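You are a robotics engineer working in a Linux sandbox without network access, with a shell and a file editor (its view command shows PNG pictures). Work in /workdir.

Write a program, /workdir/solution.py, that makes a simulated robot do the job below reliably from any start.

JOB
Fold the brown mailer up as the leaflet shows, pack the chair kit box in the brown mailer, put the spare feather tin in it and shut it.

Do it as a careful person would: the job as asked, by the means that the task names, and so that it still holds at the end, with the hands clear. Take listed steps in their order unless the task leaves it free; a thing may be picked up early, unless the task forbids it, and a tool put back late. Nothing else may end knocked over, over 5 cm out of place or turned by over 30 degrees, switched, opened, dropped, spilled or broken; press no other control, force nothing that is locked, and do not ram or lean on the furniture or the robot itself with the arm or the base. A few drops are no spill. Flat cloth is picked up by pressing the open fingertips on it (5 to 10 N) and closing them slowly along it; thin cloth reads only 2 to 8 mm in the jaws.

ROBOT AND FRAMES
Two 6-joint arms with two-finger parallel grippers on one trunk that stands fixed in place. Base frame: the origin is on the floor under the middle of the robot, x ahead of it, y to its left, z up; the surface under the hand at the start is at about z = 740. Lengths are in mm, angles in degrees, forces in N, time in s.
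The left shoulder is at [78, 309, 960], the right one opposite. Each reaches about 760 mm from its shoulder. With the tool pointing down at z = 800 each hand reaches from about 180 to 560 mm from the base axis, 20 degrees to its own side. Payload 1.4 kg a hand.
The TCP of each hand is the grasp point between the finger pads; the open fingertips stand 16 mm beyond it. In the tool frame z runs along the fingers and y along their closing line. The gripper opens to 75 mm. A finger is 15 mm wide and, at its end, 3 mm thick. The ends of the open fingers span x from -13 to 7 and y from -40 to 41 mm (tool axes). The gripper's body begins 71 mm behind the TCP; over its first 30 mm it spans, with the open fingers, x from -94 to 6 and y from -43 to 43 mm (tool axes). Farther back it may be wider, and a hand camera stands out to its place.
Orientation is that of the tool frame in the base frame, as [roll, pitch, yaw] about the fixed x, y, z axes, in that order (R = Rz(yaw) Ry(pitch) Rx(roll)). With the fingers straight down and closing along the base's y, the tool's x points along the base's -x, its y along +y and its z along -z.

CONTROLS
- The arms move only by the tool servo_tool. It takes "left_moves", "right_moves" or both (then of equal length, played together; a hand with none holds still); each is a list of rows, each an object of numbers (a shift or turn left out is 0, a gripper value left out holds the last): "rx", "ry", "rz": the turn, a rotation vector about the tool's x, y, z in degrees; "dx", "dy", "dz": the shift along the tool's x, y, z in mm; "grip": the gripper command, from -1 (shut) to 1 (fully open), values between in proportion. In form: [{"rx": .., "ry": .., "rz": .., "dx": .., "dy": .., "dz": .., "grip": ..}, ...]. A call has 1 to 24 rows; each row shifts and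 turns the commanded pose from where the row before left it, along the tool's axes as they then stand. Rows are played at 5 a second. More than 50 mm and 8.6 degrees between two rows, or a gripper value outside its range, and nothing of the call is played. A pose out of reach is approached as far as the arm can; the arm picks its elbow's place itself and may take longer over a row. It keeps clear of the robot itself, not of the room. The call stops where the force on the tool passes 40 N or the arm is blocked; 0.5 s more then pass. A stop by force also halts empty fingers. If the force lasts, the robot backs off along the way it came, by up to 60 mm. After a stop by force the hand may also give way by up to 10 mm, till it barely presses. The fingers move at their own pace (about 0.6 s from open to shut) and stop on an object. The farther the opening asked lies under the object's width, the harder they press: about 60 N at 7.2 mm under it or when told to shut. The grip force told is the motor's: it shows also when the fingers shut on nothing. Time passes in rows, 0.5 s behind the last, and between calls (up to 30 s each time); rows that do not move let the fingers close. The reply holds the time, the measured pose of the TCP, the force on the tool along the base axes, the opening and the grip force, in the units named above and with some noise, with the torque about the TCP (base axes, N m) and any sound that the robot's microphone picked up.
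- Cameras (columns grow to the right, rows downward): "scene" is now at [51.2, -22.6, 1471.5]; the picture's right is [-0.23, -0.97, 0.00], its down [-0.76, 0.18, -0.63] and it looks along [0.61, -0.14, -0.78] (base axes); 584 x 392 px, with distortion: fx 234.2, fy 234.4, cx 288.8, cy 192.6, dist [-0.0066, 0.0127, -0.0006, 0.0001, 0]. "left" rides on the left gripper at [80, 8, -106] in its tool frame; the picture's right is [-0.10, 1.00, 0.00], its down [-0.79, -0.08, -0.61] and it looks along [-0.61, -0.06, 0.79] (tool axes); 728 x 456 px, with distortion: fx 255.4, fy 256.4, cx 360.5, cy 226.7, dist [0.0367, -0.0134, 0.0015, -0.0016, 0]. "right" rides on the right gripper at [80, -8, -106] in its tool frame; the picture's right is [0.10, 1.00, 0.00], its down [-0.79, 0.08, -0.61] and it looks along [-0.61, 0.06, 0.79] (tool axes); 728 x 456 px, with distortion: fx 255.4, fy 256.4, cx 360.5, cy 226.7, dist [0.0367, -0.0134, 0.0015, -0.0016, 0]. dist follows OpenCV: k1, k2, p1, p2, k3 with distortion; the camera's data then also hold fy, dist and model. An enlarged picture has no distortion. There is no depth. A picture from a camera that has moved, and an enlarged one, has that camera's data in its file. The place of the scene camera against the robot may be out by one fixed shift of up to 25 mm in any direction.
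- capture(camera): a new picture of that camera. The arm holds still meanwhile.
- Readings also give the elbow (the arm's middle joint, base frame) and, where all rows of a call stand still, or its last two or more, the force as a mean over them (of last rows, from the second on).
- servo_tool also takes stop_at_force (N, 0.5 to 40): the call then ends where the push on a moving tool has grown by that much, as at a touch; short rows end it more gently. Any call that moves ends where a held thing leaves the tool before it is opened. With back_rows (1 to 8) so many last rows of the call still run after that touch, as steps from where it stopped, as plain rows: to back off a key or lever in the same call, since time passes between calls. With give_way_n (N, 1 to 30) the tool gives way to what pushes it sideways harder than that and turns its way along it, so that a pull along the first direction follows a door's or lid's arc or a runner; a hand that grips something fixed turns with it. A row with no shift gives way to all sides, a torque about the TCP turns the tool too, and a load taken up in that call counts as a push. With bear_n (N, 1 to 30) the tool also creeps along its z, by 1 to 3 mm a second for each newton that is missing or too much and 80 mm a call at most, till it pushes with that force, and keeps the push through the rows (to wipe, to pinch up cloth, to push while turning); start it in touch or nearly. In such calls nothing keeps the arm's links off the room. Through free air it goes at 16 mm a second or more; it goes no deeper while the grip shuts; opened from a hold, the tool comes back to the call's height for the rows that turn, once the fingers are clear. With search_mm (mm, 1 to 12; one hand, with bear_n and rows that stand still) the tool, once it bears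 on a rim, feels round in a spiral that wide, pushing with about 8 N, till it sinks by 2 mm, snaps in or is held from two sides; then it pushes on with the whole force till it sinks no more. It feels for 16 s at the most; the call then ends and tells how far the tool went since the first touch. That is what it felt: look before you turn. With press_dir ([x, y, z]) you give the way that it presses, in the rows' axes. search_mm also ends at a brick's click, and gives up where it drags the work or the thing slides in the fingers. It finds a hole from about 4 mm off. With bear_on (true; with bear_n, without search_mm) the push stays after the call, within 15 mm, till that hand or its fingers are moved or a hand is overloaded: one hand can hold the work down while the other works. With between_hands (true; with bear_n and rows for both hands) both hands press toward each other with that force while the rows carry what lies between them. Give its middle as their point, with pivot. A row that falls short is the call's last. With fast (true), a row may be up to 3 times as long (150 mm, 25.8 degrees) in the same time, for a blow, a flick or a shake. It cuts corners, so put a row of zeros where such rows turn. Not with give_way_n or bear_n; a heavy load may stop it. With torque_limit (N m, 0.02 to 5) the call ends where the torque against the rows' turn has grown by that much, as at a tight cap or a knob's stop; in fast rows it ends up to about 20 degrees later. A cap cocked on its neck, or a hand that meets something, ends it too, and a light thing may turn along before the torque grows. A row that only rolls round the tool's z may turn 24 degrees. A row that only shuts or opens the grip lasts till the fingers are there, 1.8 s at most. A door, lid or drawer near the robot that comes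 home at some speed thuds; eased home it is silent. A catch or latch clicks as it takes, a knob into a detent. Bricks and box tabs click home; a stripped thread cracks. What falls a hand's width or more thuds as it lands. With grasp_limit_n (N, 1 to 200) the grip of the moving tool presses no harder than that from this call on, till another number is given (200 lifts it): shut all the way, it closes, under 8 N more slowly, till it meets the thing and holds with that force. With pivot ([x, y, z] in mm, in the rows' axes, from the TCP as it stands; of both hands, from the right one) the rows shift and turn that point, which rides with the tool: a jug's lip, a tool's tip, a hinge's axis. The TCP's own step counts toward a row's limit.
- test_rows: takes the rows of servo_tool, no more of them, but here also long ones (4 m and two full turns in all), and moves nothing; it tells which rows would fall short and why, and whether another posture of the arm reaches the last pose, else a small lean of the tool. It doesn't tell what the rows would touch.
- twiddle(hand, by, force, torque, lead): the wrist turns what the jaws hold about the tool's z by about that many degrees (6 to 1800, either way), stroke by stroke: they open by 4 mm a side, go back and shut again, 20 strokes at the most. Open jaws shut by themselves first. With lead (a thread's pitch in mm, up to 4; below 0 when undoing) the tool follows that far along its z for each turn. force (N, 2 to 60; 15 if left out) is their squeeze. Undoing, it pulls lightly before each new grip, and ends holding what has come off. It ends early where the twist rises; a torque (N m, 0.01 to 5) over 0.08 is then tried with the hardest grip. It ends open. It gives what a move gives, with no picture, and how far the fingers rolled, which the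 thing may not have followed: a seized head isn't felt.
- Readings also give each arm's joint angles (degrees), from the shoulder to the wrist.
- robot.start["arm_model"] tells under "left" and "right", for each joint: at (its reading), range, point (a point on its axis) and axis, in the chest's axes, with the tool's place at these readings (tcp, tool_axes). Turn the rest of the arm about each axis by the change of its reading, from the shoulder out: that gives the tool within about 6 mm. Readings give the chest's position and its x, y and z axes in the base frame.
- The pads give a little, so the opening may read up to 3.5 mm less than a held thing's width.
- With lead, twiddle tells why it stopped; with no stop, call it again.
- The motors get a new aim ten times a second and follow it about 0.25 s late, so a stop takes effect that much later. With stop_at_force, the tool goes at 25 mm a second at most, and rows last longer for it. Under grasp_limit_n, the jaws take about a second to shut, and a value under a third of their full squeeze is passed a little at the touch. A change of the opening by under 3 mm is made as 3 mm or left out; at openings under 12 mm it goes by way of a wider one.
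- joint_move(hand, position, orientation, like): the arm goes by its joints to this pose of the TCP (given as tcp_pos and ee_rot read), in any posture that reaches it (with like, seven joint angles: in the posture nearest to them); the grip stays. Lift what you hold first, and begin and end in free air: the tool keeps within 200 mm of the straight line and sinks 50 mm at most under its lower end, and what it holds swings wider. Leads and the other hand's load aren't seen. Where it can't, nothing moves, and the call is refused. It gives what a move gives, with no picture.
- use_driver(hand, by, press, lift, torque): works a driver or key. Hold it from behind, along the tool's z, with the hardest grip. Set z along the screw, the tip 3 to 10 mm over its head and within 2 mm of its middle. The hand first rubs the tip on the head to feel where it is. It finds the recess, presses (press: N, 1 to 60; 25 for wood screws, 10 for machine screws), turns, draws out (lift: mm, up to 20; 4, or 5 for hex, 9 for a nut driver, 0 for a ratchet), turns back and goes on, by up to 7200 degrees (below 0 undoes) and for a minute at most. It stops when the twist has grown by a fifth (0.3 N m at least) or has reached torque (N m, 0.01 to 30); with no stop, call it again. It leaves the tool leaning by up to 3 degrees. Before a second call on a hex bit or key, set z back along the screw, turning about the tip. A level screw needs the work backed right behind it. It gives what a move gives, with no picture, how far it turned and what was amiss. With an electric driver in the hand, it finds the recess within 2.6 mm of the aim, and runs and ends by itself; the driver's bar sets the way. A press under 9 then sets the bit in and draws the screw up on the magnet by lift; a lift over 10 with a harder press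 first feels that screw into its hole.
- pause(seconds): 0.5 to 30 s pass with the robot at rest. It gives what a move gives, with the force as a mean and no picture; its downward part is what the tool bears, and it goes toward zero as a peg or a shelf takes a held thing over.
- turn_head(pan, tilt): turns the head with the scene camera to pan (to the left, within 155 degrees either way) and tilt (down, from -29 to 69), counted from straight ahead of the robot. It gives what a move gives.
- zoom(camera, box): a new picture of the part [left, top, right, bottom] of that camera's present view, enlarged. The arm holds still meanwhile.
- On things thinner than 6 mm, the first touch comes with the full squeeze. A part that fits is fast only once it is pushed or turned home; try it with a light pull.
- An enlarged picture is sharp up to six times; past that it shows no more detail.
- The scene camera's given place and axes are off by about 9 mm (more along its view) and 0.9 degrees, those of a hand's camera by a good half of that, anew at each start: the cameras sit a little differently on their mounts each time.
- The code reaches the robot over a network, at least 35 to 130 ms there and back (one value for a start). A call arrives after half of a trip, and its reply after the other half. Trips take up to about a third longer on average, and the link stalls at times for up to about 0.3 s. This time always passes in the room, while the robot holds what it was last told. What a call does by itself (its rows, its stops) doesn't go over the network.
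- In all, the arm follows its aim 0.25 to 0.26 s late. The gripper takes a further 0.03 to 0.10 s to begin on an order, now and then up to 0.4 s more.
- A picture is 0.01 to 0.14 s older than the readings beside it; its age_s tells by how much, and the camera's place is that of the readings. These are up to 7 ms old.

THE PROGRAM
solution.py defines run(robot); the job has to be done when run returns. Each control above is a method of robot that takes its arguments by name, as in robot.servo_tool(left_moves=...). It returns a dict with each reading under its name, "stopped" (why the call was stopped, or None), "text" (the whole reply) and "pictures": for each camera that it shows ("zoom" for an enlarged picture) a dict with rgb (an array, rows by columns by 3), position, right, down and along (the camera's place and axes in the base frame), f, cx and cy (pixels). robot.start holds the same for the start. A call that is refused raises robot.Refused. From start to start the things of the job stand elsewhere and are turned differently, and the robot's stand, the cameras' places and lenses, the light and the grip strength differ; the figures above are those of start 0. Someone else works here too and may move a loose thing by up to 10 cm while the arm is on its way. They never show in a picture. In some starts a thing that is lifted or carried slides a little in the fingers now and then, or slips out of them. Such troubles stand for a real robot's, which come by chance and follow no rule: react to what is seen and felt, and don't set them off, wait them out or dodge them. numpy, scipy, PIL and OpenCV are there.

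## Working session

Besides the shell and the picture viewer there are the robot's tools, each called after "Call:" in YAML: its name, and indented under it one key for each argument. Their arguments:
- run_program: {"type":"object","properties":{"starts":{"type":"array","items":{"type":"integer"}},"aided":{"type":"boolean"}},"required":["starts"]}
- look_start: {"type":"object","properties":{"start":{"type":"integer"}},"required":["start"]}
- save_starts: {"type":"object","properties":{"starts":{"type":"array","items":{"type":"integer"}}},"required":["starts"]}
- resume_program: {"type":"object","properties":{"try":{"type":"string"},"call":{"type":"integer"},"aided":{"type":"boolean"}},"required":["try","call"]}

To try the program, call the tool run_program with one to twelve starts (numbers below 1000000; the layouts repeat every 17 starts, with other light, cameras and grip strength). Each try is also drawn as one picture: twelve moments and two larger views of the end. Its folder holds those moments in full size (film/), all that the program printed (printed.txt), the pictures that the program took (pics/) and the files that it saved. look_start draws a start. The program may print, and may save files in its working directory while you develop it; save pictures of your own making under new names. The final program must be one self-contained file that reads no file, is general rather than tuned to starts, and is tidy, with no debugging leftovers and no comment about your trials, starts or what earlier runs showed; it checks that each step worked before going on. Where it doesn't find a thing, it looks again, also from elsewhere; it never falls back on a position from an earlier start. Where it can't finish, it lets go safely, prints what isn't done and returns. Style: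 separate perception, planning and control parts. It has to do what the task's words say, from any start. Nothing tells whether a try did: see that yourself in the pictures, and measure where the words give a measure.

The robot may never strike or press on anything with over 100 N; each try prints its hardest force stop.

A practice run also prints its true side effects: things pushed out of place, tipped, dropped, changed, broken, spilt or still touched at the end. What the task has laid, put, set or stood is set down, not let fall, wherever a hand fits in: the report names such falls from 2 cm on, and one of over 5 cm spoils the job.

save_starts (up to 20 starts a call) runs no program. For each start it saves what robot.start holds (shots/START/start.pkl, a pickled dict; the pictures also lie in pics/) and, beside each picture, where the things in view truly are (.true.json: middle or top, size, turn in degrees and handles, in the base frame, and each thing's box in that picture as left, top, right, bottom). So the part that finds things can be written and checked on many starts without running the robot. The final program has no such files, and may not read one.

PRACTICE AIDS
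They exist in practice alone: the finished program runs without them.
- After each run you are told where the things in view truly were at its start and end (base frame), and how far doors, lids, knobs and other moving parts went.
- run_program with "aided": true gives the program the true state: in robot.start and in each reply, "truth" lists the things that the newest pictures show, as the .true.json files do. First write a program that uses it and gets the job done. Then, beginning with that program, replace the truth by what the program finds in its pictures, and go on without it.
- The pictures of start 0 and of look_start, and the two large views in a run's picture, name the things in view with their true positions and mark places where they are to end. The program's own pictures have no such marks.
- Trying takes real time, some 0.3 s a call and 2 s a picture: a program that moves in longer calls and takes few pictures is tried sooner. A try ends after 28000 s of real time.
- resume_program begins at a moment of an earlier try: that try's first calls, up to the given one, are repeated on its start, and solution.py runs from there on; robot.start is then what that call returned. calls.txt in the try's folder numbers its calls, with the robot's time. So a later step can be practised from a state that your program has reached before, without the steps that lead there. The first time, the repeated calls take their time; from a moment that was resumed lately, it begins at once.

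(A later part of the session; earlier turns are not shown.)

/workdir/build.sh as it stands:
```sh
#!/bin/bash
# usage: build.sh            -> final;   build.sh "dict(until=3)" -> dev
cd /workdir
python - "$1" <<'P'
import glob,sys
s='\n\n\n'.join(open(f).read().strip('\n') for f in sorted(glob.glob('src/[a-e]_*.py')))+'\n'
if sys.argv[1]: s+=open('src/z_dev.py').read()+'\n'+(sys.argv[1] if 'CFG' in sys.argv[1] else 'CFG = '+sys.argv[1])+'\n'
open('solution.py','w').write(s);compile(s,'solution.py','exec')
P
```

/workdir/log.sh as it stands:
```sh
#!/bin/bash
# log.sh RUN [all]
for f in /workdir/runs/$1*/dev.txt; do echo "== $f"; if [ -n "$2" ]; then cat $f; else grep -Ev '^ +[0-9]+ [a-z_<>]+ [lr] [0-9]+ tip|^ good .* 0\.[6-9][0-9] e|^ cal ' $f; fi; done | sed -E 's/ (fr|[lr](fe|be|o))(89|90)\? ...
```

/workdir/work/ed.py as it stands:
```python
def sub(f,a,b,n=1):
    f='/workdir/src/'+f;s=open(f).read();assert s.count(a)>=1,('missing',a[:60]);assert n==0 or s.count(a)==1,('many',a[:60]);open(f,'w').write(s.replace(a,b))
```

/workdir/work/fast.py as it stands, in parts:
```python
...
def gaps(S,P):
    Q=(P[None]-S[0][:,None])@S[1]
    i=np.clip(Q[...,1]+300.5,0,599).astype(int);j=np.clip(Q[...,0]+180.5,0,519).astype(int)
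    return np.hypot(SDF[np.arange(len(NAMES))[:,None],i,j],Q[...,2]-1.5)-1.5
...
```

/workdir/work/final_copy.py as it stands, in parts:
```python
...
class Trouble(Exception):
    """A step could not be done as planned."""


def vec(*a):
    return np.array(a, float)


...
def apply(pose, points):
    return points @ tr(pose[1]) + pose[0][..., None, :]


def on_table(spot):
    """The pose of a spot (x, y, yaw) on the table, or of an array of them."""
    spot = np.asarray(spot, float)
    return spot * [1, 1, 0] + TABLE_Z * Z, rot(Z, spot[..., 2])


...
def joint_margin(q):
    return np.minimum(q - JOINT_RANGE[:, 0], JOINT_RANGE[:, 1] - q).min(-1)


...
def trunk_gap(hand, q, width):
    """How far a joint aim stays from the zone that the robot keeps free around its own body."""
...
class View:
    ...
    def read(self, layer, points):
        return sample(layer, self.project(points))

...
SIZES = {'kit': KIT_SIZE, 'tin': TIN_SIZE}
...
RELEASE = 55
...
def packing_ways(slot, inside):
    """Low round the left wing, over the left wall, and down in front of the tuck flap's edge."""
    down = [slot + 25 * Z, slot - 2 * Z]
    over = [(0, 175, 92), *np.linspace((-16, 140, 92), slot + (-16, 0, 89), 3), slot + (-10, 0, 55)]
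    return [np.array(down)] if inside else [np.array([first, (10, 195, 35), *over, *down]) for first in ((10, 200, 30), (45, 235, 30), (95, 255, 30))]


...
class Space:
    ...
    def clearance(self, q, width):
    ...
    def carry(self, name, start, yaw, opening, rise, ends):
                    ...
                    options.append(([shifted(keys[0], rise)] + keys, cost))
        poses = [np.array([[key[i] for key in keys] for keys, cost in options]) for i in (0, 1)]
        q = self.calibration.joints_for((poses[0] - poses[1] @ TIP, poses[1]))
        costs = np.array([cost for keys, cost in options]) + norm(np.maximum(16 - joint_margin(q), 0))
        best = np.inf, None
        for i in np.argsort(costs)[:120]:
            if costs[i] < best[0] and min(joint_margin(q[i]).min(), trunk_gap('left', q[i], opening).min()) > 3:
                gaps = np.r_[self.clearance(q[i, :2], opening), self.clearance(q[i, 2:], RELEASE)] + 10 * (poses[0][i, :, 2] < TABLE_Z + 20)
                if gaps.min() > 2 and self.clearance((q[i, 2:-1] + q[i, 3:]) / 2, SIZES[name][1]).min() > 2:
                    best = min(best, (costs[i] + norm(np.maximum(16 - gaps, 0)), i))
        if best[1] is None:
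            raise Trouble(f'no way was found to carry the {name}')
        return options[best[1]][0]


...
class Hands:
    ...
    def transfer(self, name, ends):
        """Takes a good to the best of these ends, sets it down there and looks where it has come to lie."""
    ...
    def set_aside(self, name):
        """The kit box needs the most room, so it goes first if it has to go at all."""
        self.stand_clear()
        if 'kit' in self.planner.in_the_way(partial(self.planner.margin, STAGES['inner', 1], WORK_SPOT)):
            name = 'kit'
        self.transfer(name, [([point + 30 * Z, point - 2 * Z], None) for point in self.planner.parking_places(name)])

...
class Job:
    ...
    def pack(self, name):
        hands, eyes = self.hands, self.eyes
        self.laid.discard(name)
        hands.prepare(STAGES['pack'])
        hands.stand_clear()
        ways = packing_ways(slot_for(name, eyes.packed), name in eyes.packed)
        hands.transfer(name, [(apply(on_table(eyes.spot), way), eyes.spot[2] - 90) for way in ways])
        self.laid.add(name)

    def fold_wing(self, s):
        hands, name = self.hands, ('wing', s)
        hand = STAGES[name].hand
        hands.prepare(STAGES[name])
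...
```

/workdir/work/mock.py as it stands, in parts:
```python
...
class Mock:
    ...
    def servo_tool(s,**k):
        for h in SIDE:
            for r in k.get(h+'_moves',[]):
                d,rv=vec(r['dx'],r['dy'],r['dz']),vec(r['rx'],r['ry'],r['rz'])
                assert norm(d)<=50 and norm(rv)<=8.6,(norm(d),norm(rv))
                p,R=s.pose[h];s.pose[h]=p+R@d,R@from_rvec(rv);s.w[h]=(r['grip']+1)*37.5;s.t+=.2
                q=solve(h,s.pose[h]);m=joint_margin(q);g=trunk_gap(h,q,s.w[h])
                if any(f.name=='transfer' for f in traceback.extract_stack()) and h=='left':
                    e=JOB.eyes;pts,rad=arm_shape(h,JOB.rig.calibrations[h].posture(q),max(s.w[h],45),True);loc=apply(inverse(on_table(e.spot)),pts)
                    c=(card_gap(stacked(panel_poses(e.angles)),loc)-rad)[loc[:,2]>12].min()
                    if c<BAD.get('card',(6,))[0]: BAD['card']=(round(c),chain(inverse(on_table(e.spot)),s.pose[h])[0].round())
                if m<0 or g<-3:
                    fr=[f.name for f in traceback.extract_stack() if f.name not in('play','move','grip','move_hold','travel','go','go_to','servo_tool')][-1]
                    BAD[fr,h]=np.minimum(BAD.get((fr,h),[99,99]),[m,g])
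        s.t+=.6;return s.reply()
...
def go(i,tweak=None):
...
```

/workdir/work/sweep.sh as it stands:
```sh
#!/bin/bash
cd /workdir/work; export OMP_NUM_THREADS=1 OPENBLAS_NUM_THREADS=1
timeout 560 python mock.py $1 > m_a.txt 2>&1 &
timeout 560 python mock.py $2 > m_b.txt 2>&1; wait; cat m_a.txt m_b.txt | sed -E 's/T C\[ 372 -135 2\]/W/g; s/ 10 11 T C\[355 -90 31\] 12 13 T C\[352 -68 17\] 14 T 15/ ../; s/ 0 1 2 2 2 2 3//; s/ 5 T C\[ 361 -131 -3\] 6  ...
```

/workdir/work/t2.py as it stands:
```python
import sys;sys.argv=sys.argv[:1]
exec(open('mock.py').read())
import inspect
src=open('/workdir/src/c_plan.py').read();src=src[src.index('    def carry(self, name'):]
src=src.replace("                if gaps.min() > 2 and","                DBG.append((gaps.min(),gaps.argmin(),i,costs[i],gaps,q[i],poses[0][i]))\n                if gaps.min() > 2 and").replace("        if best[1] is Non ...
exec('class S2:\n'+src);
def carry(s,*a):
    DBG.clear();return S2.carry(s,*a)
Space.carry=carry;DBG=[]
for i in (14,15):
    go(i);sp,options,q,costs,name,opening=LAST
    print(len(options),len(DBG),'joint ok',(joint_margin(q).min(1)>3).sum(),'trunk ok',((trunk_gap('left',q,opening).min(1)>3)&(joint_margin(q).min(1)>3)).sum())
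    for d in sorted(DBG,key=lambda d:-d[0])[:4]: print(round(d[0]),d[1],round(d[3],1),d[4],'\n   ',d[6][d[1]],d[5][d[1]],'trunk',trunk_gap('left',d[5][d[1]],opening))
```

```bash
cd /workdir/work; cat >> t2.py <<'E'
    if i==14:
        d=DBG[0];Q=q[d[2]];print(sp.clearance((Q[2:-1]+Q[3:])/2,46));print(Q);print(d[6])
        ok=joint_margin(q).min(1)>3;print(trunk_gap('left',q[ok],opening))
E
sed -i 's/for i in (14,15)/for i in (14,)/' t2.py; timeout 500 python t2.py | cut -c1-150 | tail -51
```

```text
9 15 9.2 [78. 19. 39. 38. 37. 36. 35. 35. 16. 12. 14. 18. 11. 10. 11.  9. 11. 11.] 
    [ 359. -117.  804.] [54. 56. 56. 52. 89. -5.] trunk 133.74151814116317
[38. 37. 36. 36. 35. 35. 35. -0. 30. 14. 14. 14. 17. 16. 11.]
[[-20.   7. 131.  34.  87. -20.]
 [-20.  19. 137.  16.  87. -20.]
 [-20.  13. 135.  24.  87. -20.]
 [-13.  12. 136.  23.  86. -22.]
 [ -7.  11. 138.  22.  84. -24.]
 [ -0.  10. 139.  21.  83. -25.]
 [  7.  10. 140.  19.  83. -27.]
 [ 13.  10. 140.  18.  82. -28.]
 [ 20.  11. 139.  18.  82. -30.]
 [ 26.  13. 137.  17.  82. -32.]
 [ 47.  15. 131.  18.  87. -12.]
 [ 49.  11. 121.  32.  88.  -9.]
 [ 53.  17. 113.  34.  88.  -6.]
 [ 54.  34.  88.  42.  89.  -5.]
 [ 55.  55.  51.  58.  89.  -4.]
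 [ 54.  56.  56.  52.  89.  -5.]
 [ 53.  58.  59.  47.  88.  -6.]
 [ 53.  61.  61.  43.  88.  -6.]]
[[ 296.  391.  820.]
 [ 296.  391.  750.]
 [ 296.  391.  780.]
 [ 305.  361.  779.]
 [ 305.  330.  778.]
 [ 305.  300.  778.]
 [ 305.  269.  778.]
 [ 305.  239.  777.]
 [ 305.  208.  776.]
 [ 305.  178.  776.]
 [ 263.   82.  781.]
 [ 265.   60.  838.]
 [ 269.   22.  838.]
 [ 312.  -49.  838.]
 [ 354. -120.  838.]
 [ 359. -117.  804.]
 [ 368. -111.  774.]
 [ 368. -111.  747.]]
[[ 54.  -1.  17.  24.  28.  33.  41.  31.  29.  34.  37.  55.  59.  97. 137. 134. 138. 135.]
 [ 75.  18.  39.  43.  43.  45.  50.  36.  32.  34.  37.  55.  59.  97. 137. 134. 138. 135.]
 [ 23. -22. -18. -10.  -4.   4.  15.   5.   5.  16.  20.  48.  52.  88. 126. 119. 124. 124.]
 [ 43. -12.   4.   7.   8.  12.  21.   8.   6.  16.  20.  48.  52.  88. 126. 119. 124. 124.]
 [ 54.  -1.  17.  24.  28.  33.  41.  52.  40.  46.  37.  55.  59.  97. 137. 134. 138. 135.]
 [ 75.  18.  39.  43.  43.  45.  50.  57.  43.  46.  37.  55.  59.  97. 137. 134. 138. 135.]
 [ 23. -22. -18. -10.  -4.   4.  15.  29.  18.  29.  20.  48.  52.  88. 126. 119. 124. 124.]
 [ 43. -12.   4.   7.   8.  12.  21.  32.  20.  29.  20.  48.  52.  88. 126. 119. 124. 124.]
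 [ 54.  -1.  17.  24.  28.  33.  41.  52.  64.  77.  37.  55.  59.  97. 137. 134. 138. 135.]
 [ 75.  18.  39.  43.  43.  45.  50.  57.  66.  77.  37.  55.  59.  97. 137. 134. 138. 135.]
 [ 23. -22. -18. -10.  -4.   4.  15.  29.  44.  61.  20.  48.  52.  88. 126. 119. 124. 124.]
 [ 43. -12.   4.   7.   8.  12.  21.  32.  46.  61.  20.  48.  52.  88. 126. 119. 124. 124.]]
```

```bash
cd /workdir/work; cat > t.py <<'E'
exec(open('ed.py').read())
sub('c_keys.py','''    over = [(0, 175, 92), *np.linspace((-16, 140, 92), slot + (-16, 0, 89), 3), slot + (-10, 0, 55)]
    return [np.array(down)] if inside else [np.array([first, (10, 195, 35), *over, *down]) for first in ((10, 200, 30), (45, 235, 30), (95, 255, 30))]
''','''    over = [*np.linspace((-16, 140, 92), slot + (-16, 0, 89), 3), slot + (-10, 0, 55)]
    entries = (((10, 200), (8, 190)), ((-10, 200), (-10, 190)), ((55, 240), (8, 195)), ((40, 270), (-10, 210)))
    return [np.array(down)] if inside else [np.array([(*a, 30), (*b, 35), (b[0] - 6, 175, 92), *over, *down]) for a, b in entries]
''')
sub('a_model.py','''    """A step could not be done as planned."""
''','''    """A step could not be done as planned."""


class NoWay(Trouble):
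    """A good cannot be carried from where it lies to where it should go."""
''')
sub('c_plan.py',"""raise Trouble(f'no way was found to carry the {name}')""","""raise NoWay(f'no way was found to carry the {name}')""")
sub('e_job.py','''        hands.transfer(name, [(apply(on_table(eyes.spot), way), eyes.spot[2] - 90) for way in ways])
        self.laid.add(name)''','''        try:
            hands.transfer(name, [(apply(on_table(eyes.spot), way), eyes.spot[2] - 90) for way in ways])
            self.laid.add(name)
        except NoWay:
            if name not in eyes.packed:
                hands.set_aside(name)''')
E
python t.py; sed -i 's/\[loc\[:,2\]>12\].min()/[loc[:,2]>12].min()+9*(s.pose[h][0][2]<775)/' mock.py
cd ..; ./build.sh; cp solution.py work/final_copy.py; work/sweep.sh "0 1 2 3 4 5 6 7 8" "9 10 11 12 13 14 15 16" | sed -E 's/^([0-9]+).* 9 /\1 /'
```

```text
0 .. | todo 0 t=689 n=223 cpu 24 {'card': (3, array([ 0., 50., 43.]))}
1 W .. | todo 0 t=716 n=228 cpu 27 {'card': (3, array([ 0., 50., 43.]))}
2 ASIDE-kit[array([352., 320]), array([234., 107])] W .. | todo 0 t=725 n=232 cpu 25 {'card': (3, array([ 0., 50., 43.]))}
3 W .. | todo 0 t=691 n=222 cpu 23 {'card': (3, array([ 0., 50., 43.]))}
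4 W .. | todo 0 t=692 n=224 cpu 25 {'card': (3, array([ 0., 50., 43.]))}
5 W .. | todo 0 t=729 n=240 cpu 28 {'card': (3, array([ 0., 50., 43.]))}
6 .. | todo 0 t=736 n=239 cpu 30 {'card': (2, array([ 80., 252.,  54.]))}
7 .. | todo 0 t=670 n=215 cpu 19 
8 .. | todo 0 t=721 n=231 cpu 24 {'card': (3, array([ 0., 50., 43.]))}
9 .. | todo 0 t=720 n=236 cpu 31 {'card': (2, array([ 80., 252.,  54.]))}
10 .. | todo 0 t=736 n=239 cpu 28 {'card': (3, array([ 0., 50., 43.]))}
11 W .. | todo 0 t=759 n=249 cpu 30 {'card': (3, array([ 0., 50., 43.]))}
12 W .. | todo 0 t=746 n=237 cpu 28 {'card': (3, array([ 0., 50., 43.]))}
13 ASIDE-kit[array([352., 320]), array([321., 175])] ASIDE-tin[array([352., 320]), array([278., 200])] W .. | todo 0 t=779 n=249 cpu 29 {'card': (3, array([ 0., 50., 43.]))}
14 W .. | todo 0 t=685 n=220 cpu 22 {'card': (3, array([ 0., 50., 43.]))}
15 ASIDE-kit[array([332., 320]), array([201., 95])] T C[ 377 -136 7] .. | todo 0 t=783 n=253 cpu 31 {'card': (3, array([ 0., 50., 43.]))}
16 W .. | todo 0 t=738 n=240 cpu 27 {'card': (3, array([ 0., 50., 43.]))}
```

```bash
cd /workdir/work; cat > t.py <<'E'
exec(open('ed.py').read())
sub('c_plan.py','''                if gaps.min() > 2 and self.clearance((q[i, 2:-1] + q[i, 3:]) / 2, SIZES[name][1]).min() > 2:
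''','''                gaps = np.r_[gaps, self.clearance((q[i, 2:-2] + q[i, 3:-1]) / 2, RELEASE)]
                if gaps.min() > 2:
''')
sub('c_keys.py','((40, 270), (-10, 210)))','((40, 275), (-10, 215)))')
E
python t.py
cd ..; ./build.sh; cp solution.py work/final_copy.py; work/sweep.sh "6 14 12" "9 15 5" | sed -E 's/^([0-9]+).* 9 /\1 /';  ./build.sh "dict(fails=2,resume=('103_start17',274))"
```

```text
6 .. | todo 0 t=733 n=237 cpu 29 
14 W .. | todo 0 t=685 n=220 cpu 26 {'card': (3, array([ 0., 50., 43.]))}
12 W .. | todo 0 t=744 n=236 cpu 31 
9 .. | todo 0 t=717 n=234 cpu 28 
15 ASIDE-kit[array([332., 320]), array([201., 95])] T C[ 377 -136 7] .. | todo 0 t=783 n=253 cpu 30 {'card': (3, array([ 0., 50., 43.]))}
5 W .. | todo 0 t=731 n=240 cpu 28 {'card': (3, array([ 0., 50., 43.]))}
```

Call:
resume_program:
  try: "103_start17"
  call: 274
  aided: true

```text
start 17: the program ran to its end; ended at 867 s after 103 calls; force stops 0; side effects: none; picture: runs/105_start17/film.png
truly, at the start (base frame, mm): brown mailer middle [408.0, -193.0, 741.0], turned -100.0 degrees; chair kit box middle [512.0, 184.0, 751.0], turned -18.0 degrees; brown mailer inside top [412.0, -193.0, 743.0], turned -100.0 degrees; spare feather tin middle [347.0, 88.0, 749.0], turned -21.0 degrees; brown mailer front wall middle [326.0, -178.0, 741.0], turned to 0.0 degrees (shut 90.0, open 0.0); brown mailer right front ear middle [306.0, -299.0, 741.0], turned to -0.0 degrees (shut 90.0, open 0.0); brown mailer right outer wall middle [384.0, -327.0, 741.0], turned to -0.0 degrees (shut 90.0, open 0.0); brown mailer right wall top middle [378.0, -362.0, 741.0], turned to -0.0 degrees (shut 90.0, open 0.0); brown mailer left front ear middle [349.0, -58.0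, 741.0], turned to -0.0 degrees (shut 90.0, open 0.0); brown mailer back wall middle [491.0, -208.0, 741.0], turned to -0.0 degrees (shut 90.0, open 0.0); brown mailer right back ear middle [468.0, -328.0, 741.0], turned to 0.0 degrees (shut 90.0, open 0.0); brown mailer right inner wall middle [372.0, -396.0, 741.0], turned to -0.0 degrees (shut 90.0, open 0.0); brown mailer left outer wall middle [433.0, -59.0, 741.0], turned to -0.0 degrees (shut 90.0, open 0.0); brown mailer left wall top middle [439.0, -24.0, 741.0], turned to -0.0 degrees (shut 90.0, open 0.0); brown mailer left back ear middle [511.0, -87.0, 741.0], turned to 0.0 degrees (shut 90.0, open 0.0); brown mailer lid middle [572.0, -222.0, 741.0], turned to -0.0 degrees (shut 90.0, open 0.0)
truly, at the end (base frame, mm): brown mailer middle [353.0, -80.0, 741.0], turned -77.0 degrees; spare feather tin middle [337.0, -26.0, 752.0], turned -36.0 degrees; brown mailer right wall top middle [376.0, -177.0, 807.0], turned to 81.5 degrees (shut 90.0, open 0.0); brown mailer right outer wall middle [376.0, -180.0, 774.0], turned to 89.6 degrees (shut 90.0, open 0.0); brown mailer right inner wall middle [375.0, -173.0, 776.0], turned to 97.8 degrees (shut 90.0, open 0.0)
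truly, parts that move: brown mailer front wall turns from 90 (shut) to 0 (open) degrees: 0 at the start, 0 to 90.4 on the way, 89.2 at the end; brown mailer right front ear turns from 90 (shut) to 0 (open) degrees: -0 at the start, -0 to 89.7 on the way, 89.5 at the end; brown mailer right outer wall turns from 90 (shut) to 0 (open) degrees: -0 at the start, -0 to 90.2 on the way, 89.6 at the end; brown mailer right wall top turns from 90 (shut) to 0 (open) degrees: -0 at the start, -0 to 82.1 on the way, 81.5 at the end; brown mailer left front ear turns from 90 (shut) to 0 (open) degrees: -0 at the start, -0 to 89.5 on the way, 89.4 at the end; brown mailer back wall turns from 90 (shut) to 0 (open) degrees: -0 at the start, -0 to 91.2 on the way, 91.2 at the end; brown mailer right back ear turns from 90 (shut) to 0 (open) degrees: 0 at the start, 0 to 89.7 on the way, 89.7 at the end; brown mailer right inner wall turns from 90 (shut) to 0 (open) degrees: -0 at the start, -0 to 99.1 on the way, 97.8 at the end
11 11 12 13 14 15 DONE []
```

```bash
cd /workdir; ./log.sh 105
```

```text
== /workdir/runs/105_start17/dev.txt
STEP 11 pack the kit call 274 t=None real 0 
 take 274 ('right', 'side', -6, 34, 0)
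 carry 275 [351 -100 29]
 look 277 0.50:145 [344 -96 30] e[0.4 -0.5 0.3] ba90 li-23 tu71
 look 280 0.54:209 [343 -95 30] e[-0.4 -0.7 -0 ] ba90? li-23? tu65? lw2?
 set_aside 281 kit
 look 291 0.54:208 [343 -95 30] e[-0.4 -0.7 -0 ] ba90? li-23? tu65? lw3?
STEP 11 pack the kit call 292 t=652.3 real 46 
 take 292 ('right', 'side', -6, 20, 0)
 MOVED 293 chair kit box [512 184 751] [-28 94 0]
 look 294 0.51:170 [343 -95 30] e[-0.4 -0.7 0.3] ba90 li-23 tu65(73) lw3?
 look 298 0.50:160 [343 -93 30] e[-0.2 -1.5 -0 ] ba90 li-23 tu65(73) lw3?
 carry 298 [351 -100 29]
 look 300 0.49:158 [347 -101 29] e[-0.6 -0.7 0.1] ba90 li-23 tu65(73)
 look 303 0.53:206 [347 -101 29] e[-0.6 -0.7 0.1] ba90? li-23? tu65?
 look 316 0.49:191 [346 -101 30] e[-1 -1.7 0.4] ba90? li-25? tu66?
STEP 12 pack the tin call 317 t=706.7 real 97 {'kit': array([0.2, -24.4, -90.6])}
 good 319 tin [357 259 0] 0.44 e[-2.5 -0.4 0 ]
 look 329 0.54:207 [346 -101 30] e[-1 -0.9 -0.2] ba90? li-23? tu66? lw4?
STEP 13 fold the left wing in call 330 t=737.4 real 123 {'kit': array([0.2, -24.4, -90.6]), 'tin': array([-1.2, 54.5, -30 ])}
 take 330 ('right', 'side', -6, 20, 0)
 MOVED 331 chair kit box [484 278 751] [-136 -402 3]
 MOVED 331 spare feather tin [351 256 749] [-43 -312 3]
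 look 332 0.52:175 [346 -101 30] e[-1 -0.9 -0.2] ba90 li-23 tu66(72) lw4?
 MOVED 333 spare feather tin [308 -56 752] [-1 3 0]
 look 336 0.46:138 [346 -98 30] e[0 0.1 0.4] ba88 li-18(-22) tu66(72) lw4?
 carry 336 [361 -74 14]
 MOVED 337 chair kit box [348 -124 754] [5 18 0]
 MOVED 337 spare feather tin [307 -53 752] [27 24 1]
 look 338 0.48:149 [358 -80 14] e[0.3 -1.4 -0.2] ba87 li-16(-22) tu67(72) lw5?
 look 343 0.48:147/0.34:107 [358 -81 14] e[-0.7 -1.2 0.1] ba86(89) li-18(-24) tu68? lw101
STEP 14 fold the right wing in call 343 t=772.5 real 167 {'kit': array([0.2, -24.4, -90.6]), 'tin': array([-1.2, 54.5, -30 ])}
 take 343 ('left', 'front', 50, 26, 0)
 MOVED 344 chair kit box [353 -106 754] [0 2 0]
 MOVED 344 spare feather tin [334 -29 753] [0 2 -1]
 look 348 0.49:192 [358 -78 14] e[-0.7 -1.2 0.1] ba88? li-21? tu68? lw101?
 look 352 0.47:93 [358 -77 14] e[-0.7 -0.4 -0.2] ba89 li-22 tu68(72) lw101
 look 356 0.53:113 [359 -78 14] e[0.1 -1.2 -0.5] ba89 li-21(-24) tu68? lw101
 look 361 0.54:111/0.36:75 [359 -78 14] e[0.1 -1.2 0.1] ba88 li-19? tu68? lw101 rw102
STEP 15 shut the lid call 361 t=819.5 real 220 {'kit': array([0.2, -24.4, -90.6]), 'tin': array([-1.2, 54.5, -30 ])}
 look 366 0.49:186 [359 -78 14] e[0.1 -0.2 -0.2] ba89? li-21? tu68? lw102? rw102
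 look 369 0.49:185 [359 -78 14] e[0.1 -0.2 -0.2] ba89 li-21(-24) tu68(72) lw102 rw102
 MOVED 371 chair kit box [353 -104 754] [5 0 0]
 MOVED 371 spare feather tin [334 -27 752] [5 0 0]
 >> 371 stopped in row 8 (left hand): the held thing left the tool; the commanded pose is now the measured one
 MOVED 372 chair kit box [358 -104 754] [1 -2 0]
 MOVED 372 spare feather tin [339 -27 752] [0 -2 0]
 MOVED 373 chair kit box [359 -106 754] [-3 2 0]
 MOVED 373 spare feather tin [339 -29 752] [-3 3 0]
 look 377 0.40:128/0.36:103/0.20:56 [361 -77 13] e[-1.7 -0.4 0.2] ba91? li89? tu88? lw90? rw90?
END 377 866.5 real 263 [361 -77 13] e[-1.7 -0.4 0.2] ba91? li89? tu88? lw90? rw90?
```

View /workdir/runs/105_start17/film.png

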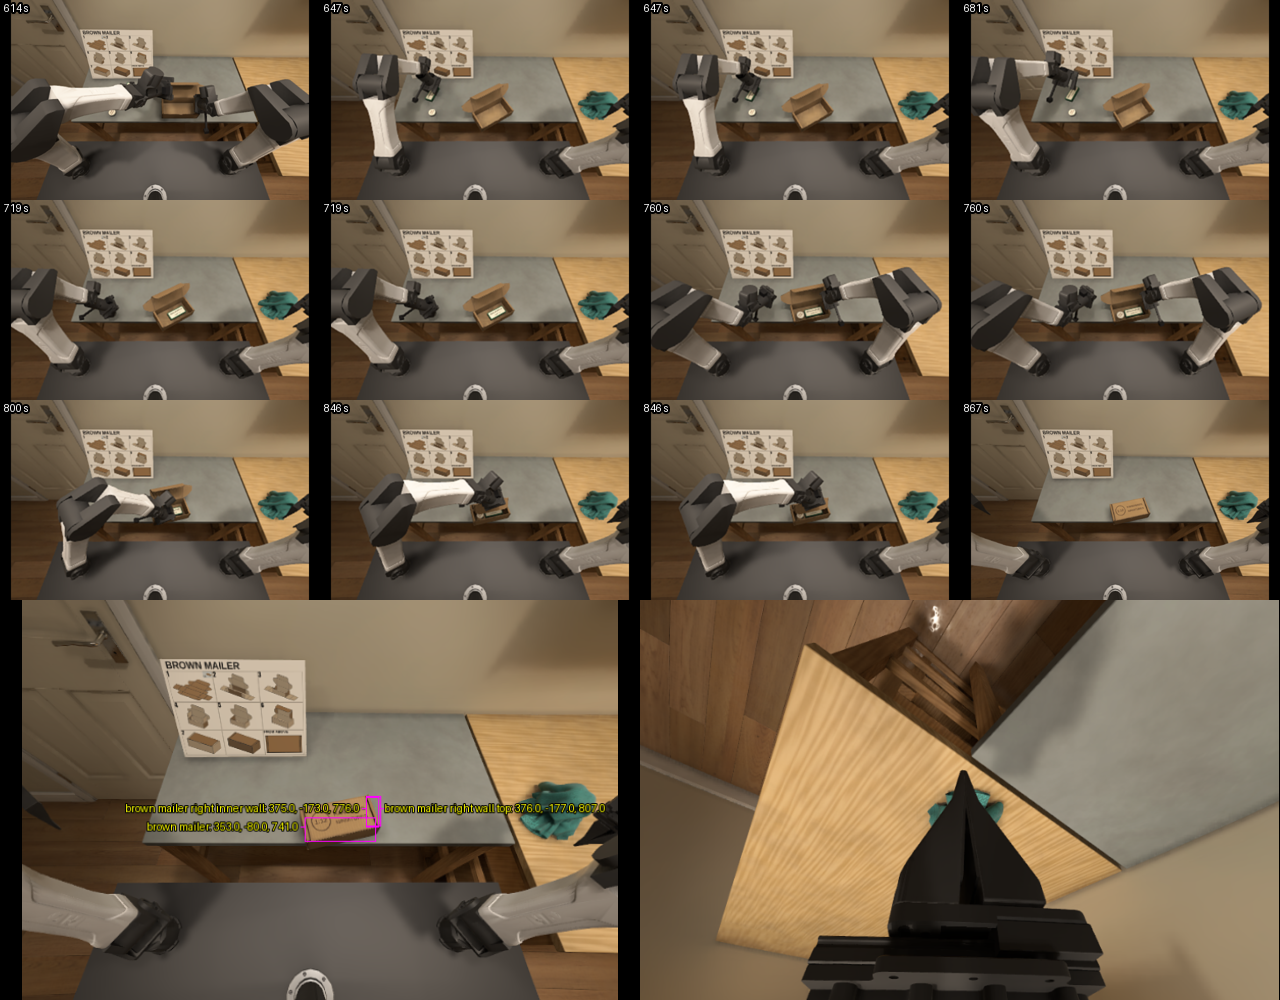

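```bash
cd /workdir; ./log.sh 105 all | grep -v MOVED | sed -n '1,14p;/STEP 15/,$p'; ls runs/105_start17/pics | tail -5; ls runs/105_start17/film
```

```text
== /workdir/runs/105_start17/dev.txt
STEP 11 pack the kit call 274 t=None real 0 
 take 274 ('right', 'side', -6, 34, 0)
 275 park l 21 tip [-153 660 246] lead [-1 -1 -1] 0.6 F [-1 -1 -2] w 45.1
 carry 275 [351 -100 29]
 276 carry r 14 tip [4 -48 30] lead [-18 -6 -16] 4.2 F [-2 -1 8] w 8.9
 look 277 0.50:145 [344 -96 30] e[0.4 -0.5 0.3] ba90 li-23 tu71
 278 let_go r 17 tip [-41 -98 86] lead [-1 -2 0] 0.5 F [2 1 -1] w 40.3
 279 park r 12 tip [-320 -309 245] lead [-1 -1 -1] 0.5 F [1 7 -3] w 40.3
 look 280 0.54:209 [343 -95 30] e[-0.4 -0.7 -0 ] ba90? li-23? tu65? lw2?
 good 281 kit [519 187 -18] 0.91 e[-1.8 -0.9 -0.2]
 good 281 tin [356 256 0] 0.87 e[-3 -2.9 0 ]
 set_aside 281 kit
 282 pick_up l 14 tip [294 155 76] lead [0 1 -0] 0.4 F [0 -0 1] w 74.9
STEP 15 shut the lid call 361 t=819.5 real 220 {'kit': array([0.2, -24.4, -90.6]), 'tin': array([-1.2, 54.5, -30 ])}
 362 let_go l 13 tip [-54 55 85] lead [3 -3 2] 0.5 F [1 -0 -2] w 29.8
 363 park l 2 tip [-53 85 148] lead [2 -2 1] 0.4 F [1 -2 -1] w 29.8
 364 park l 17 tip [11 616 246] lead [-2 -3 -1] 0.3 F [4 4 2] w 29.8
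 365 park r 17 tip [-241 -400 244] lead [0 -1 -1] 0.6 F [0 -2 2] w 0.0
 look 366 0.49:186 [359 -78 14] e[0.1 -0.2 -0.2] ba89? li-21? tu68? lw102? rw102
 368 approach l 20 tip [93 0 222] lead [2 -0 -2] 0.2 F [7 -7 3] w 51.6
 look 369 0.49:185 [359 -78 14] e[0.1 -0.2 -0.2] ba89 li-21(-24) tu68(72) lw102 rw102
 >> 371 stopped in row 8 (left hand): the held thing left the tool; the commanded pose is now the measured one
 372 shut_lid r 1 tip [-238 -402 243] lead [-0 -0 0] 0.3 F [1 -1 1] w 0.0
 373 shut_lid l 53 tip [-53 7 56] lead [-21 53 -53] 12.8 F [-3 6 16] w 74.9
 375 shut_lid l 14 tip [-57 1 128] lead [-1 -1 3] 0.5 F [-0 0 -1] w 74.9
 376 park l 20 tip [6 615 245] lead [0 -2 0] 0.3 F [-0 0 -3] w 74.9
 look 377 0.40:128/0.36:103/0.20:56 [361 -77 13] e[-1.7 -0.4 0.2] ba91? li89? tu88? lw90? rw90?
END 377 866.5 real 263 [361 -77 13] e[-1.7 -0.4 0.2] ba91? li89? tu88? lw90? rw90?
419_zoom.png
421_zoom.json
421_zoom.png
430_zoom.json
430_zoom.png
00_614s.png
01_647s.png
02_647s.png
03_681s.png
04_719s.png
05_719s.png
06_760s.png
07_760s.png
08_800s.png
09_846s.png
10_846s.png
11_867s.png
```

View /workdir/runs/105_start17/pics/430_zoom.png

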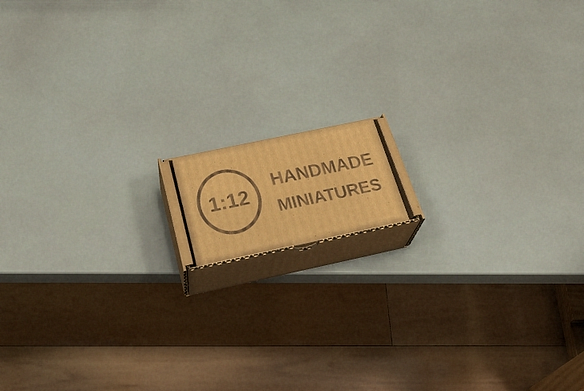

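```bash
cd /workdir; ./build.sh "dict(fails=4)"
```

```text
(no output)
```

Call:
run_program:
  starts: [37,45,47,49]
  aided: true

```text
start 37: the program ran to its end; ended at 841 s after 346 calls; force stops 2, the hardest at 40 N; side effects: none; picture: runs/106_start37/film.png
truly, at the start (base frame, mm): brown mailer middle [274.0, -166.0, 741.0], turned -85.0 degrees; chair kit box middle [263.0, 306.0, 751.0], turned 100.0 degrees; brown mailer inside top [278.0, -165.0, 743.0], turned -85.0 degrees; spare feather tin middle [278.0, 143.0, 749.0], turned -159.0 degrees; brown mailer back wall middle [358.0, -158.0, 741.0], turned to -0.0 degrees (shut 90.0, open 0.0); brown mailer left back ear middle [345.0, -36.0, 741.0], turned to 0.0 degrees (shut 90.0, open 0.0); brown mailer left outer wall middle [262.0, -30.0, 741.0], turned to -0.0 degrees (shut 90.0, open 0.0); brown mailer lid middle [440.0, -151.0, 741.0], turned to -0.0 degrees (shut 90.0, open 0.0); brown mailer left wall top middle [259.0, 6.0, 741.0], turned to -0.0 degrees (shut 90.0, open 0.0); brown mailer left lid wing middle [429.0, -36.0, 741.0], turned to 0.0 degrees (shut 90.0, open 0.0); brown mailer front wall middle [190.0, -173.0, 741.0], turned to 0.0 degrees (shut 90.0, open 0.0); brown mailer left front ear middle [181.0, -51.0, 741.0], turned to -0.0 degrees (shut 90.0, open 0.0); brown mailer left inner wall middle [255.0, 40.0, 741.0], turned to -0.0 degrees (shut 90.0, open 0.0); brown mailer right back ear middle [367.0, -280.0, 741.0], turned to 0.0 degrees (shut 90.0, open 0.0); brown mailer right outer wall middle [286.0, -301.0, 741.0], turned to -0.0 degrees (shut 90.0, open 0.0); brown mailer right lid wing middle [450.0, -266.0, 741.0], turned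 to 0.0 degrees (shut 90.0, open 0.0)
truly, at the end (base frame, mm): brown mailer middle [327.0, -97.0, 741.0], turned -60.0 degrees; chair kit box middle [290.0, 310.0, 751.0], turned 101.0 degrees; brown mailer inside top [330.0, -95.0, 743.0], turned -60.0 degrees; spare feather tin middle [257.0, 191.0, 749.0], turned -159.0 degrees; brown mailer right wall top middle [378.0, -184.0, 807.0], turned to 81.8 degrees (shut 90.0, open 0.0); brown mailer right outer wall middle [379.0, -187.0, 774.0], turned to 89.6 degrees (shut 90.0, open 0.0); brown mailer right inner wall middle [376.0, -181.0, 776.0], turned to 97.5 degrees (shut 90.0, open 0.0); brown mailer right lid wing middle [448.0, -161.0, 852.0], turned to 0.6 degrees (shut 90.0, open 0.0)
truly, parts that move: brown mailer back wall turns from 90 (shut) to 0 (open) degrees: -0 at the start, -0.1 to 158.5 on the way, 89.1 at the end; brown mailer left back ear turns from 90 (shut) to 0 (open) degrees: 0 at the start, -63.3 to 147.9 on the way, 89.4 at the end; brown mailer left outer wall turns from 90 (shut) to 0 (open) degrees: -0 at the start, -0.1 to 90.4 on the way, 89.6 at the end; brown mailer lid turns from 90 (shut) to 0 (open) degrees: -0 at the start, -44 to 8 on the way, -22.7 at the end; brown mailer left wall top turns from 90 (shut) to 0 (open) degrees: -0 at the start, -0.1 to 98.4 on the way, 82.9 at the end; brown mailer left lid wing turns from 90 (shut) to 0 (open) degrees: 0 at the start, 0 to 1 on the way, 0.6 at the end; brown mailer front wall turns from 90 (shut) to 0 (open) degrees: 0 at the start, 0 to 126.7 on the way, 89.4 at the end; brown mailer left front ear turns from 90 (shut) to 0 (open) degrees: -0 at the start, -0 to 150.9 on the way, 89.4 at the end
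0 1 2 2 Trouble in the step "fold the front wall up": the right hand was stopped: stopped in row 14 (right hand): the force on the tool passed its limit at 40 N (the readings are from after the stop); the commanded pose is now the measured one
2 Trouble in the step "fold the front wall up": the right hand was stopped: stopped in row 15 (right hand): the force on the tool passed its limit at 40 N (the readings are from after the stop); the commanded pose is now the measured one
2 2 2 2 3 4 5 6 7 8 9 10 11 11 11 11 11 TODO ['pack the kit']

start 45: the program ran to its end; ended at 663 s after 290 calls; force stops 0; side effects: none; picture: runs/106_start45/film.png
truly, at the start (base frame, mm): brown mailer middle [262.0, -311.0, 741.0], turned -87.0 degrees; chair kit box middle [356.0, 214.0, 751.0], turned 178.0 degrees; brown mailer inside top [266.0, -310.0, 743.0], turned -87.0 degrees; spare feather tin middle [349.0, -27.0, 749.0], turned 124.0 degrees; brown mailer right back ear middle [350.0, -429.0, 741.0], turned to 0.0 degrees (shut 90.0, open 0.0); brown mailer right outer wall middle [269.0, -446.0, 741.0], turned to -0.0 degrees (shut 90.0, open 0.0); brown mailer back wall middle [346.0, -307.0, 741.0], turned to -0.0 degrees (shut 90.0, open 0.0); brown mailer right lid wing middle [434.0, -418.0, 741.0], turned to 0.0 degrees (shut 90.0, open 0.0); brown mailer right wall top middle [270.0, -482.0, 741.0], turned to -0.0 degrees (shut 90.0, open 0.0); brown mailer right inner wall middle [272.0, -517.0, 741.0], turned to -0.0 degrees (shut 90.0, open 0.0); brown mailer lid middle [428.0, -303.0, 741.0], turned to -0.0 degrees (shut 90.0, open 0.0); brown mailer right front ear middle [185.0, -437.0, 741.0], turned to -0.0 degrees (shut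 90.0, open 0.0); brown mailer front wall middle [178.0, -315.0, 741.0], turned to 0.0 degrees (shut 90.0, open 0.0); brown mailer tuck flap middle [507.0, -299.0, 741.0], turned to -0.0 degrees (shut 90.0, open 0.0); brown mailer left back ear middle [339.0, -184.0, 741.0], turned to 0.0 degrees (shut 90.0, open 0.0); brown mailer left lid wing middle [423.0, -187.0, 741.0], turned to 0.0 degrees (shut 90.0, open 0.0)
truly, at the end (base frame, mm): brown mailer middle [356.0, -143.0, 741.0], turned -90.0 degrees; chair kit box middle [343.0, 310.0, 751.0], turned 178.0 degrees; brown mailer inside top [360.0, -144.0, 743.0], turned -90.0 degrees; spare feather tin middle [269.0, 194.0, 749.0], turned 124.0 degrees; brown mailer right lid wing middle [404.0, -260.0, 856.0], turned to 0.0 degrees (shut 90.0, open 0.0); brown mailer right wall top middle [355.0, -244.0, 808.0], turned to 69.5 degrees (shut 90.0, open 0.0); brown mailer right front ear middle [321.0, -243.0, 776.0], turned to 89.5 degrees (shut 90.0, open 0.0); brown mailer right outer wall middle [355.0, -247.0, 774.0], turned to 89.9 degrees (shut 90.0, open 0.0); brown mailer right inner wall middle [355.0, -240.0, 777.0], turned to 109.1 degrees (shut 90.0, open 0.0); brown mailer right back ear middle [384.0, -244.0, 773.0], turned to 89.5 degrees (shut 90.0, open 0.0); brown mailer tuck flap middle [401.0, -144.0, 935.0], turned to 0.8 degrees (shut 90.0, open 0.0); brown mailer lid middle [405.0, -144.0, 856.0], turned to 2.8 degrees (shut 90.0, open 0.0)
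truly, parts that move: brown mailer right back ear turns from 90 (shut) to 0 (open) degrees: 0 at the start, -61.2 to 156.6 on the way, 89.5 at the end; brown mailer right outer wall turns from 90 (shut) to 0 (open) degrees: -0 at the start, -0.1 to 90.4 on the way, 89.9 at the end; brown mailer back wall turns from 90 (shut) to 0 (open) degrees: -0 at the start, -0.1 to 157.8 on the way, 89.9 at the end; brown mailer right lid wing turns from 90 (shut) to 0 (open) degrees: 0 at the start, 0 to 1.1 on the way, 0 at the end; brown mailer right wall top turns from 90 (shut) to 0 (open) degrees: -0 at the start, -0.1 to 99.3 on the way, 69.5 at the end; brown mailer right inner wall turns from 90 (shut) to 0 (open) degrees: -0 at the start, -0 to 109.2 on the way, 109.1 at the end; brown mailer lid turns from 90 (shut) to 0 (open) degrees: -0 at the start, -0.4 to 10.4 on the way, 2.8 at the end; brown mailer right front ear turns from 90 (shut) to 0 (open) degrees: -0 at the start, -0 to 150 on the way, 89.5 at the end
0 1 2 Trouble in the step "fold the front wall up": the right hand fell short
2 Trouble in the step "fold the front wall up": the right hand fell short
2 2 2 2 3 Trouble in the step "fold the back wall up": the mailer does not look as expected
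3 4 5 6 Trouble in the step "lock the right wall": the left hand was stopped: stopped in row 2 (right hand): the held thing left the tool; the commanded pose is now the measured one
GAVE UP the mailer does not look as expected

start 47: the program ran to its end; ended at 524 s after 225 calls; force stops 2, the hardest at 40 N; side effects: none; picture: runs/106_start47/film.png
truly, at the start (base frame, mm): brown mailer middle [357.0, -106.0, 741.0], turned -42.0 degrees; chair kit box middle [374.0, 288.0, 751.0], turned 113.0 degrees; brown mailer inside top [360.0, -103.0, 743.0], turned -42.0 degrees; spare feather tin middle [321.0, 175.0, 749.0], turned -100.0 degrees; brown mailer left lid wing middle [382.0, 94.0, 741.0], turned to 0.0 degrees (shut 90.0, open 0.0); brown mailer left outer wall middle [256.0, -15.0, 741.0], turned to -0.0 degrees (shut 90.0, open 0.0); brown mailer left front ear middle [211.0, -86.0, 741.0], turned to -0.0 degrees (shut 90.0, open 0.0); brown mailer left back ear middle [322.0, 37.0, 741.0], turned to 0.0 degrees (shut 90.0, open 0.0); brown mailer left wall top middle [230.0, 9.0, 741.0], turned to -0.0 degrees (shut 90.0, open 0.0); brown mailer front wall middle [301.0, -169.0, 741.0], turned to 0.0 degrees (shut 90.0, open 0.0); brown mailer left inner wall middle [204.0, 32.0, 741.0], turned to -0.0 degrees (shut 90.0, open 0.0); brown mailer back wall middle [414.0, -44.0, 741.0], turned to -0.0 degrees (shut 90.0, open 0.0); brown mailer lid middle [469.0, 17.0, 741.0], turned to -0.0 degrees (shut 90.0, open 0.0); brown mailer tuck flap middle [521.0, 76.0, 741.0], turned to -0.0 degrees (shut 90.0, open 0.0); brown mailer right front ear middle [393.0, -250.0, 741.0], turned to -0.0 degrees (shut 90.0, open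 0.0); mailer leaflet middle [639.0, 305.0, 873.0], turned -90.0 degrees
truly, at the end (base frame, mm): brown mailer middle [371.0, -141.0, 741.0], turned -96.0 degrees; chair kit box middle [374.0, 288.0, 751.0], turned 113.0 degrees; brown mailer inside top [375.0, -141.0, 743.0], turned -96.0 degrees; spare feather tin middle [321.0, 175.0, 749.0], turned -100.0 degrees; brown mailer right lid wing middle [409.0, -261.0, 856.0], turned to 0.2 degrees (shut 90.0, open 0.0); brown mailer right wall top middle [361.0, -240.0, 807.0], turned to 79.9 degrees (shut 90.0, open 0.0); brown mailer right front ear middle [328.0, -237.0, 775.0], turned to 89.4 degrees (shut 90.0, open 0.0); brown mailer right outer wall middle [361.0, -244.0, 774.0], turned to 89.6 degrees (shut 90.0, open 0.0); brown mailer right inner wall middle [362.0, -236.0, 776.0], turned to 99.4 degrees (shut 90.0, open 0.0); brown mailer right back ear middle [390.0, -243.0, 772.0], turned to 89.5 degrees (shut 90.0, open 0.0); brown mailer tuck flap middle [419.0, -145.0, 935.0], turned to -0.0 degrees (shut 90.0, open 0.0)
truly, parts that move: brown mailer left lid wing turns from 90 (shut) to 0 (open) degrees: 0 at the start, 0 to 1.1 on the way, 0.6 at the end; brown mailer left outer wall turns from 90 (shut) to 0 (open) degrees: -0 at the start, -0.1 to 2.8 on the way, 0.3 at the end; brown mailer left front ear turns from 90 (shut) to 0 (open) degrees: -0 at the start, -0 to -0 on the way, 0 at the end; brown mailer left back ear turns from 90 (shut) to 0 (open) degrees: 0 at the start, -74.2 to 0.7 on the way, -36.7 at the end; brown mailer left wall top turns from 90 (shut) to 0 (open) degrees: -0 at the start, -0.1 to 1.1 on the way, 0.8 at the end; brown mailer front wall turns from 90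 (shut) to 0 (open) degrees: 0 at the start, 0 to 127.8 on the way, 82.2 at the end; brown mailer left inner wall turns from 90 (shut) to 0 (open) degrees: -0 at the start, -0.1 to 0.2 on the way, 0.1 at the end; brown mailer back wall turns from 90 (shut) to 0 (open) degrees: -0 at the start, -0.1 to 161.4 on the way, 90.8 at the end
0 1 2 Trouble in the step "fold the front wall up": the right hand was stopped: stopped in row 2 (right hand): the force on the tool passed its limit at 40 N (the readings are from after the stop); the commanded pose is now the measured one
2 Trouble in the step "fold the front wall up": the right hand was stopped: stopped in row 5 (right hand): the force on the tool passed its limit at 40 N (the readings are from after the stop); the commanded pose is now the measured one
2 2 2 2 3 4 5 6 Trouble in the step "lock the right wall": the right hand fell short
GAVE UP the mailer does not look as expected

start 49: the program ran to its end; ended at 596 s after 255 calls; force stops 0; side effects: none; picture: runs/106_start49/film.png
truly, at the start (base frame, mm): brown mailer middle [264.0, -251.0, 741.0], turned -67.0 degrees; chair kit box middle [335.0, 213.0, 751.0], turned 108.0 degrees; brown mailer inside top [268.0, -250.0, 743.0], turned -67.0 degrees; spare feather tin middle [201.0, 95.0, 749.0], turned -12.0 degrees; brown mailer back wall middle [341.0, -218.0, 741.0], turned to -0.0 degrees (shut 90.0, open 0.0); brown mailer right back ear middle [389.0, -331.0, 741.0], turned to 0.0 degrees (shut 90.0, open 0.0); brown mailer right outer wall middle [318.0, -376.0, 741.0], turned to -0.0 degrees (shut 90.0, open 0.0); brown mailer lid middle [417.0, -185.0, 741.0], turned to -0.0 degrees (shut 90.0, open 0.0); brown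 mailer left inner wall middle [182.0, -61.0, 741.0], turned to -0.0 degrees (shut 90.0, open 0.0); brown mailer left back ear middle [291.0, -106.0, 741.0], turned to 0.0 degrees (shut 90.0, open 0.0); brown mailer left lid wing middle [370.0, -79.0, 741.0], turned to 0.0 degrees (shut 90.0, open 0.0); brown mailer front wall middle [187.0, -284.0, 741.0], turned to 0.0 degrees (shut 90.0, open 0.0); brown mailer left wall top middle [196.0, -93.0, 741.0], turned to -0.0 degrees (shut 90.0, open 0.0); brown mailer right lid wing middle [463.0, -291.0, 741.0], turned to 0.0 degrees (shut 90.0, open 0.0); brown mailer right wall top middle [333.0, -409.0, 741.0], turned to -0.0 degrees (shut 90.0, open 0.0); brown mailer right front ear middle [237.0, -396.0, 741.0], turned to -0.0 degrees (shut 90.0, open 0.0)
truly, at the end (base frame, mm): brown mailer middle [342.0, -160.0, 741.0], turned -80.0 degrees; chair kit box middle [335.0, 213.0, 751.0], turned 108.0 degrees; brown mailer inside top [346.0, -159.0, 743.0], turned -80.0 degrees; spare feather tin middle [201.0, 95.0, 749.0], turned -12.0 degrees; brown mailer right wall top middle [361.0, -259.0, 807.0], turned to 81.9 degrees (shut 90.0, open 0.0); brown mailer right lid wing middle [416.0, -264.0, 856.0], turned to 0.6 degrees (shut 90.0, open 0.0); brown mailer right front ear middle [332.0, -264.0, 773.0], turned to 89.4 degrees (shut 90.0, open 0.0); brown mailer right outer wall middle [361.0, -262.0, 774.0], turned to 89.6 degrees (shut 90.0, open 0.0); brown mailer right inner wall middle [360.0, -255.0, 776.0], turned to 97.4 degrees (shut 90.0, open 0.0); brown mailer right back ear middle [390.0, -253.0, 773.0], turned to 89.4 degrees (shut 90.0, open 0.0); brown mailer tuck flap middle [397.0,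 -150.0, 935.0], turned to 0.3 degrees (shut 90.0, open 0.0); brown mailer front wall middle [291.0, -169.0, 774.0], turned to 89.3 degrees (shut 90.0, open 0.0); brown mailer lid middle [395.0, -150.0, 856.0], turned to 0.4 degrees (shut 90.0, open 0.0)
truly, parts that move: brown mailer back wall turns from 90 (shut) to 0 (open) degrees: -0 at the start, -0.1 to 159.4 on the way, 88.6 at the end; brown mailer right back ear turns from 90 (shut) to 0 (open) degrees: 0 at the start, -66.7 to 142.3 on the way, 89.4 at the end; brown mailer right outer wall turns from 90 (shut) to 0 (open) degrees: -0 at the start, -0 to 90.4 on the way, 89.6 at the end; brown mailer lid turns from 90 (shut) to 0 (open) degrees: -0 at the start, -3.2 to 7.9 on the way, 0.4 at the end; brown mailer left inner wall turns from 90 (shut) to 0 (open) degrees: -0 at the start, -0 to 0.4 on the way, 0.3 at the end; brown mailer left back ear turns from 90 (shut) to 0 (open) degrees: 0 at the start, -66.7 to 1.1 on the way, -23.7 at the end; brown mailer left lid wing turns from 90 (shut) to 0 (open) degrees: 0 at the start, 0 to 1.1 on the way, 0.6 at the end; brown mailer front wall turns from 90 (shut) to 0 (open) degrees: 0 at the start, 0 to 127.1 on the way, 89.3 at the end
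0 1 2 Trouble in the step "fold the front wall up": the right hand fell short
2 2 2 2 3 4 5 6 Trouble in the step "lock the right wall": the right hand fell short
GAVE UP the mailer does not look as expected
```

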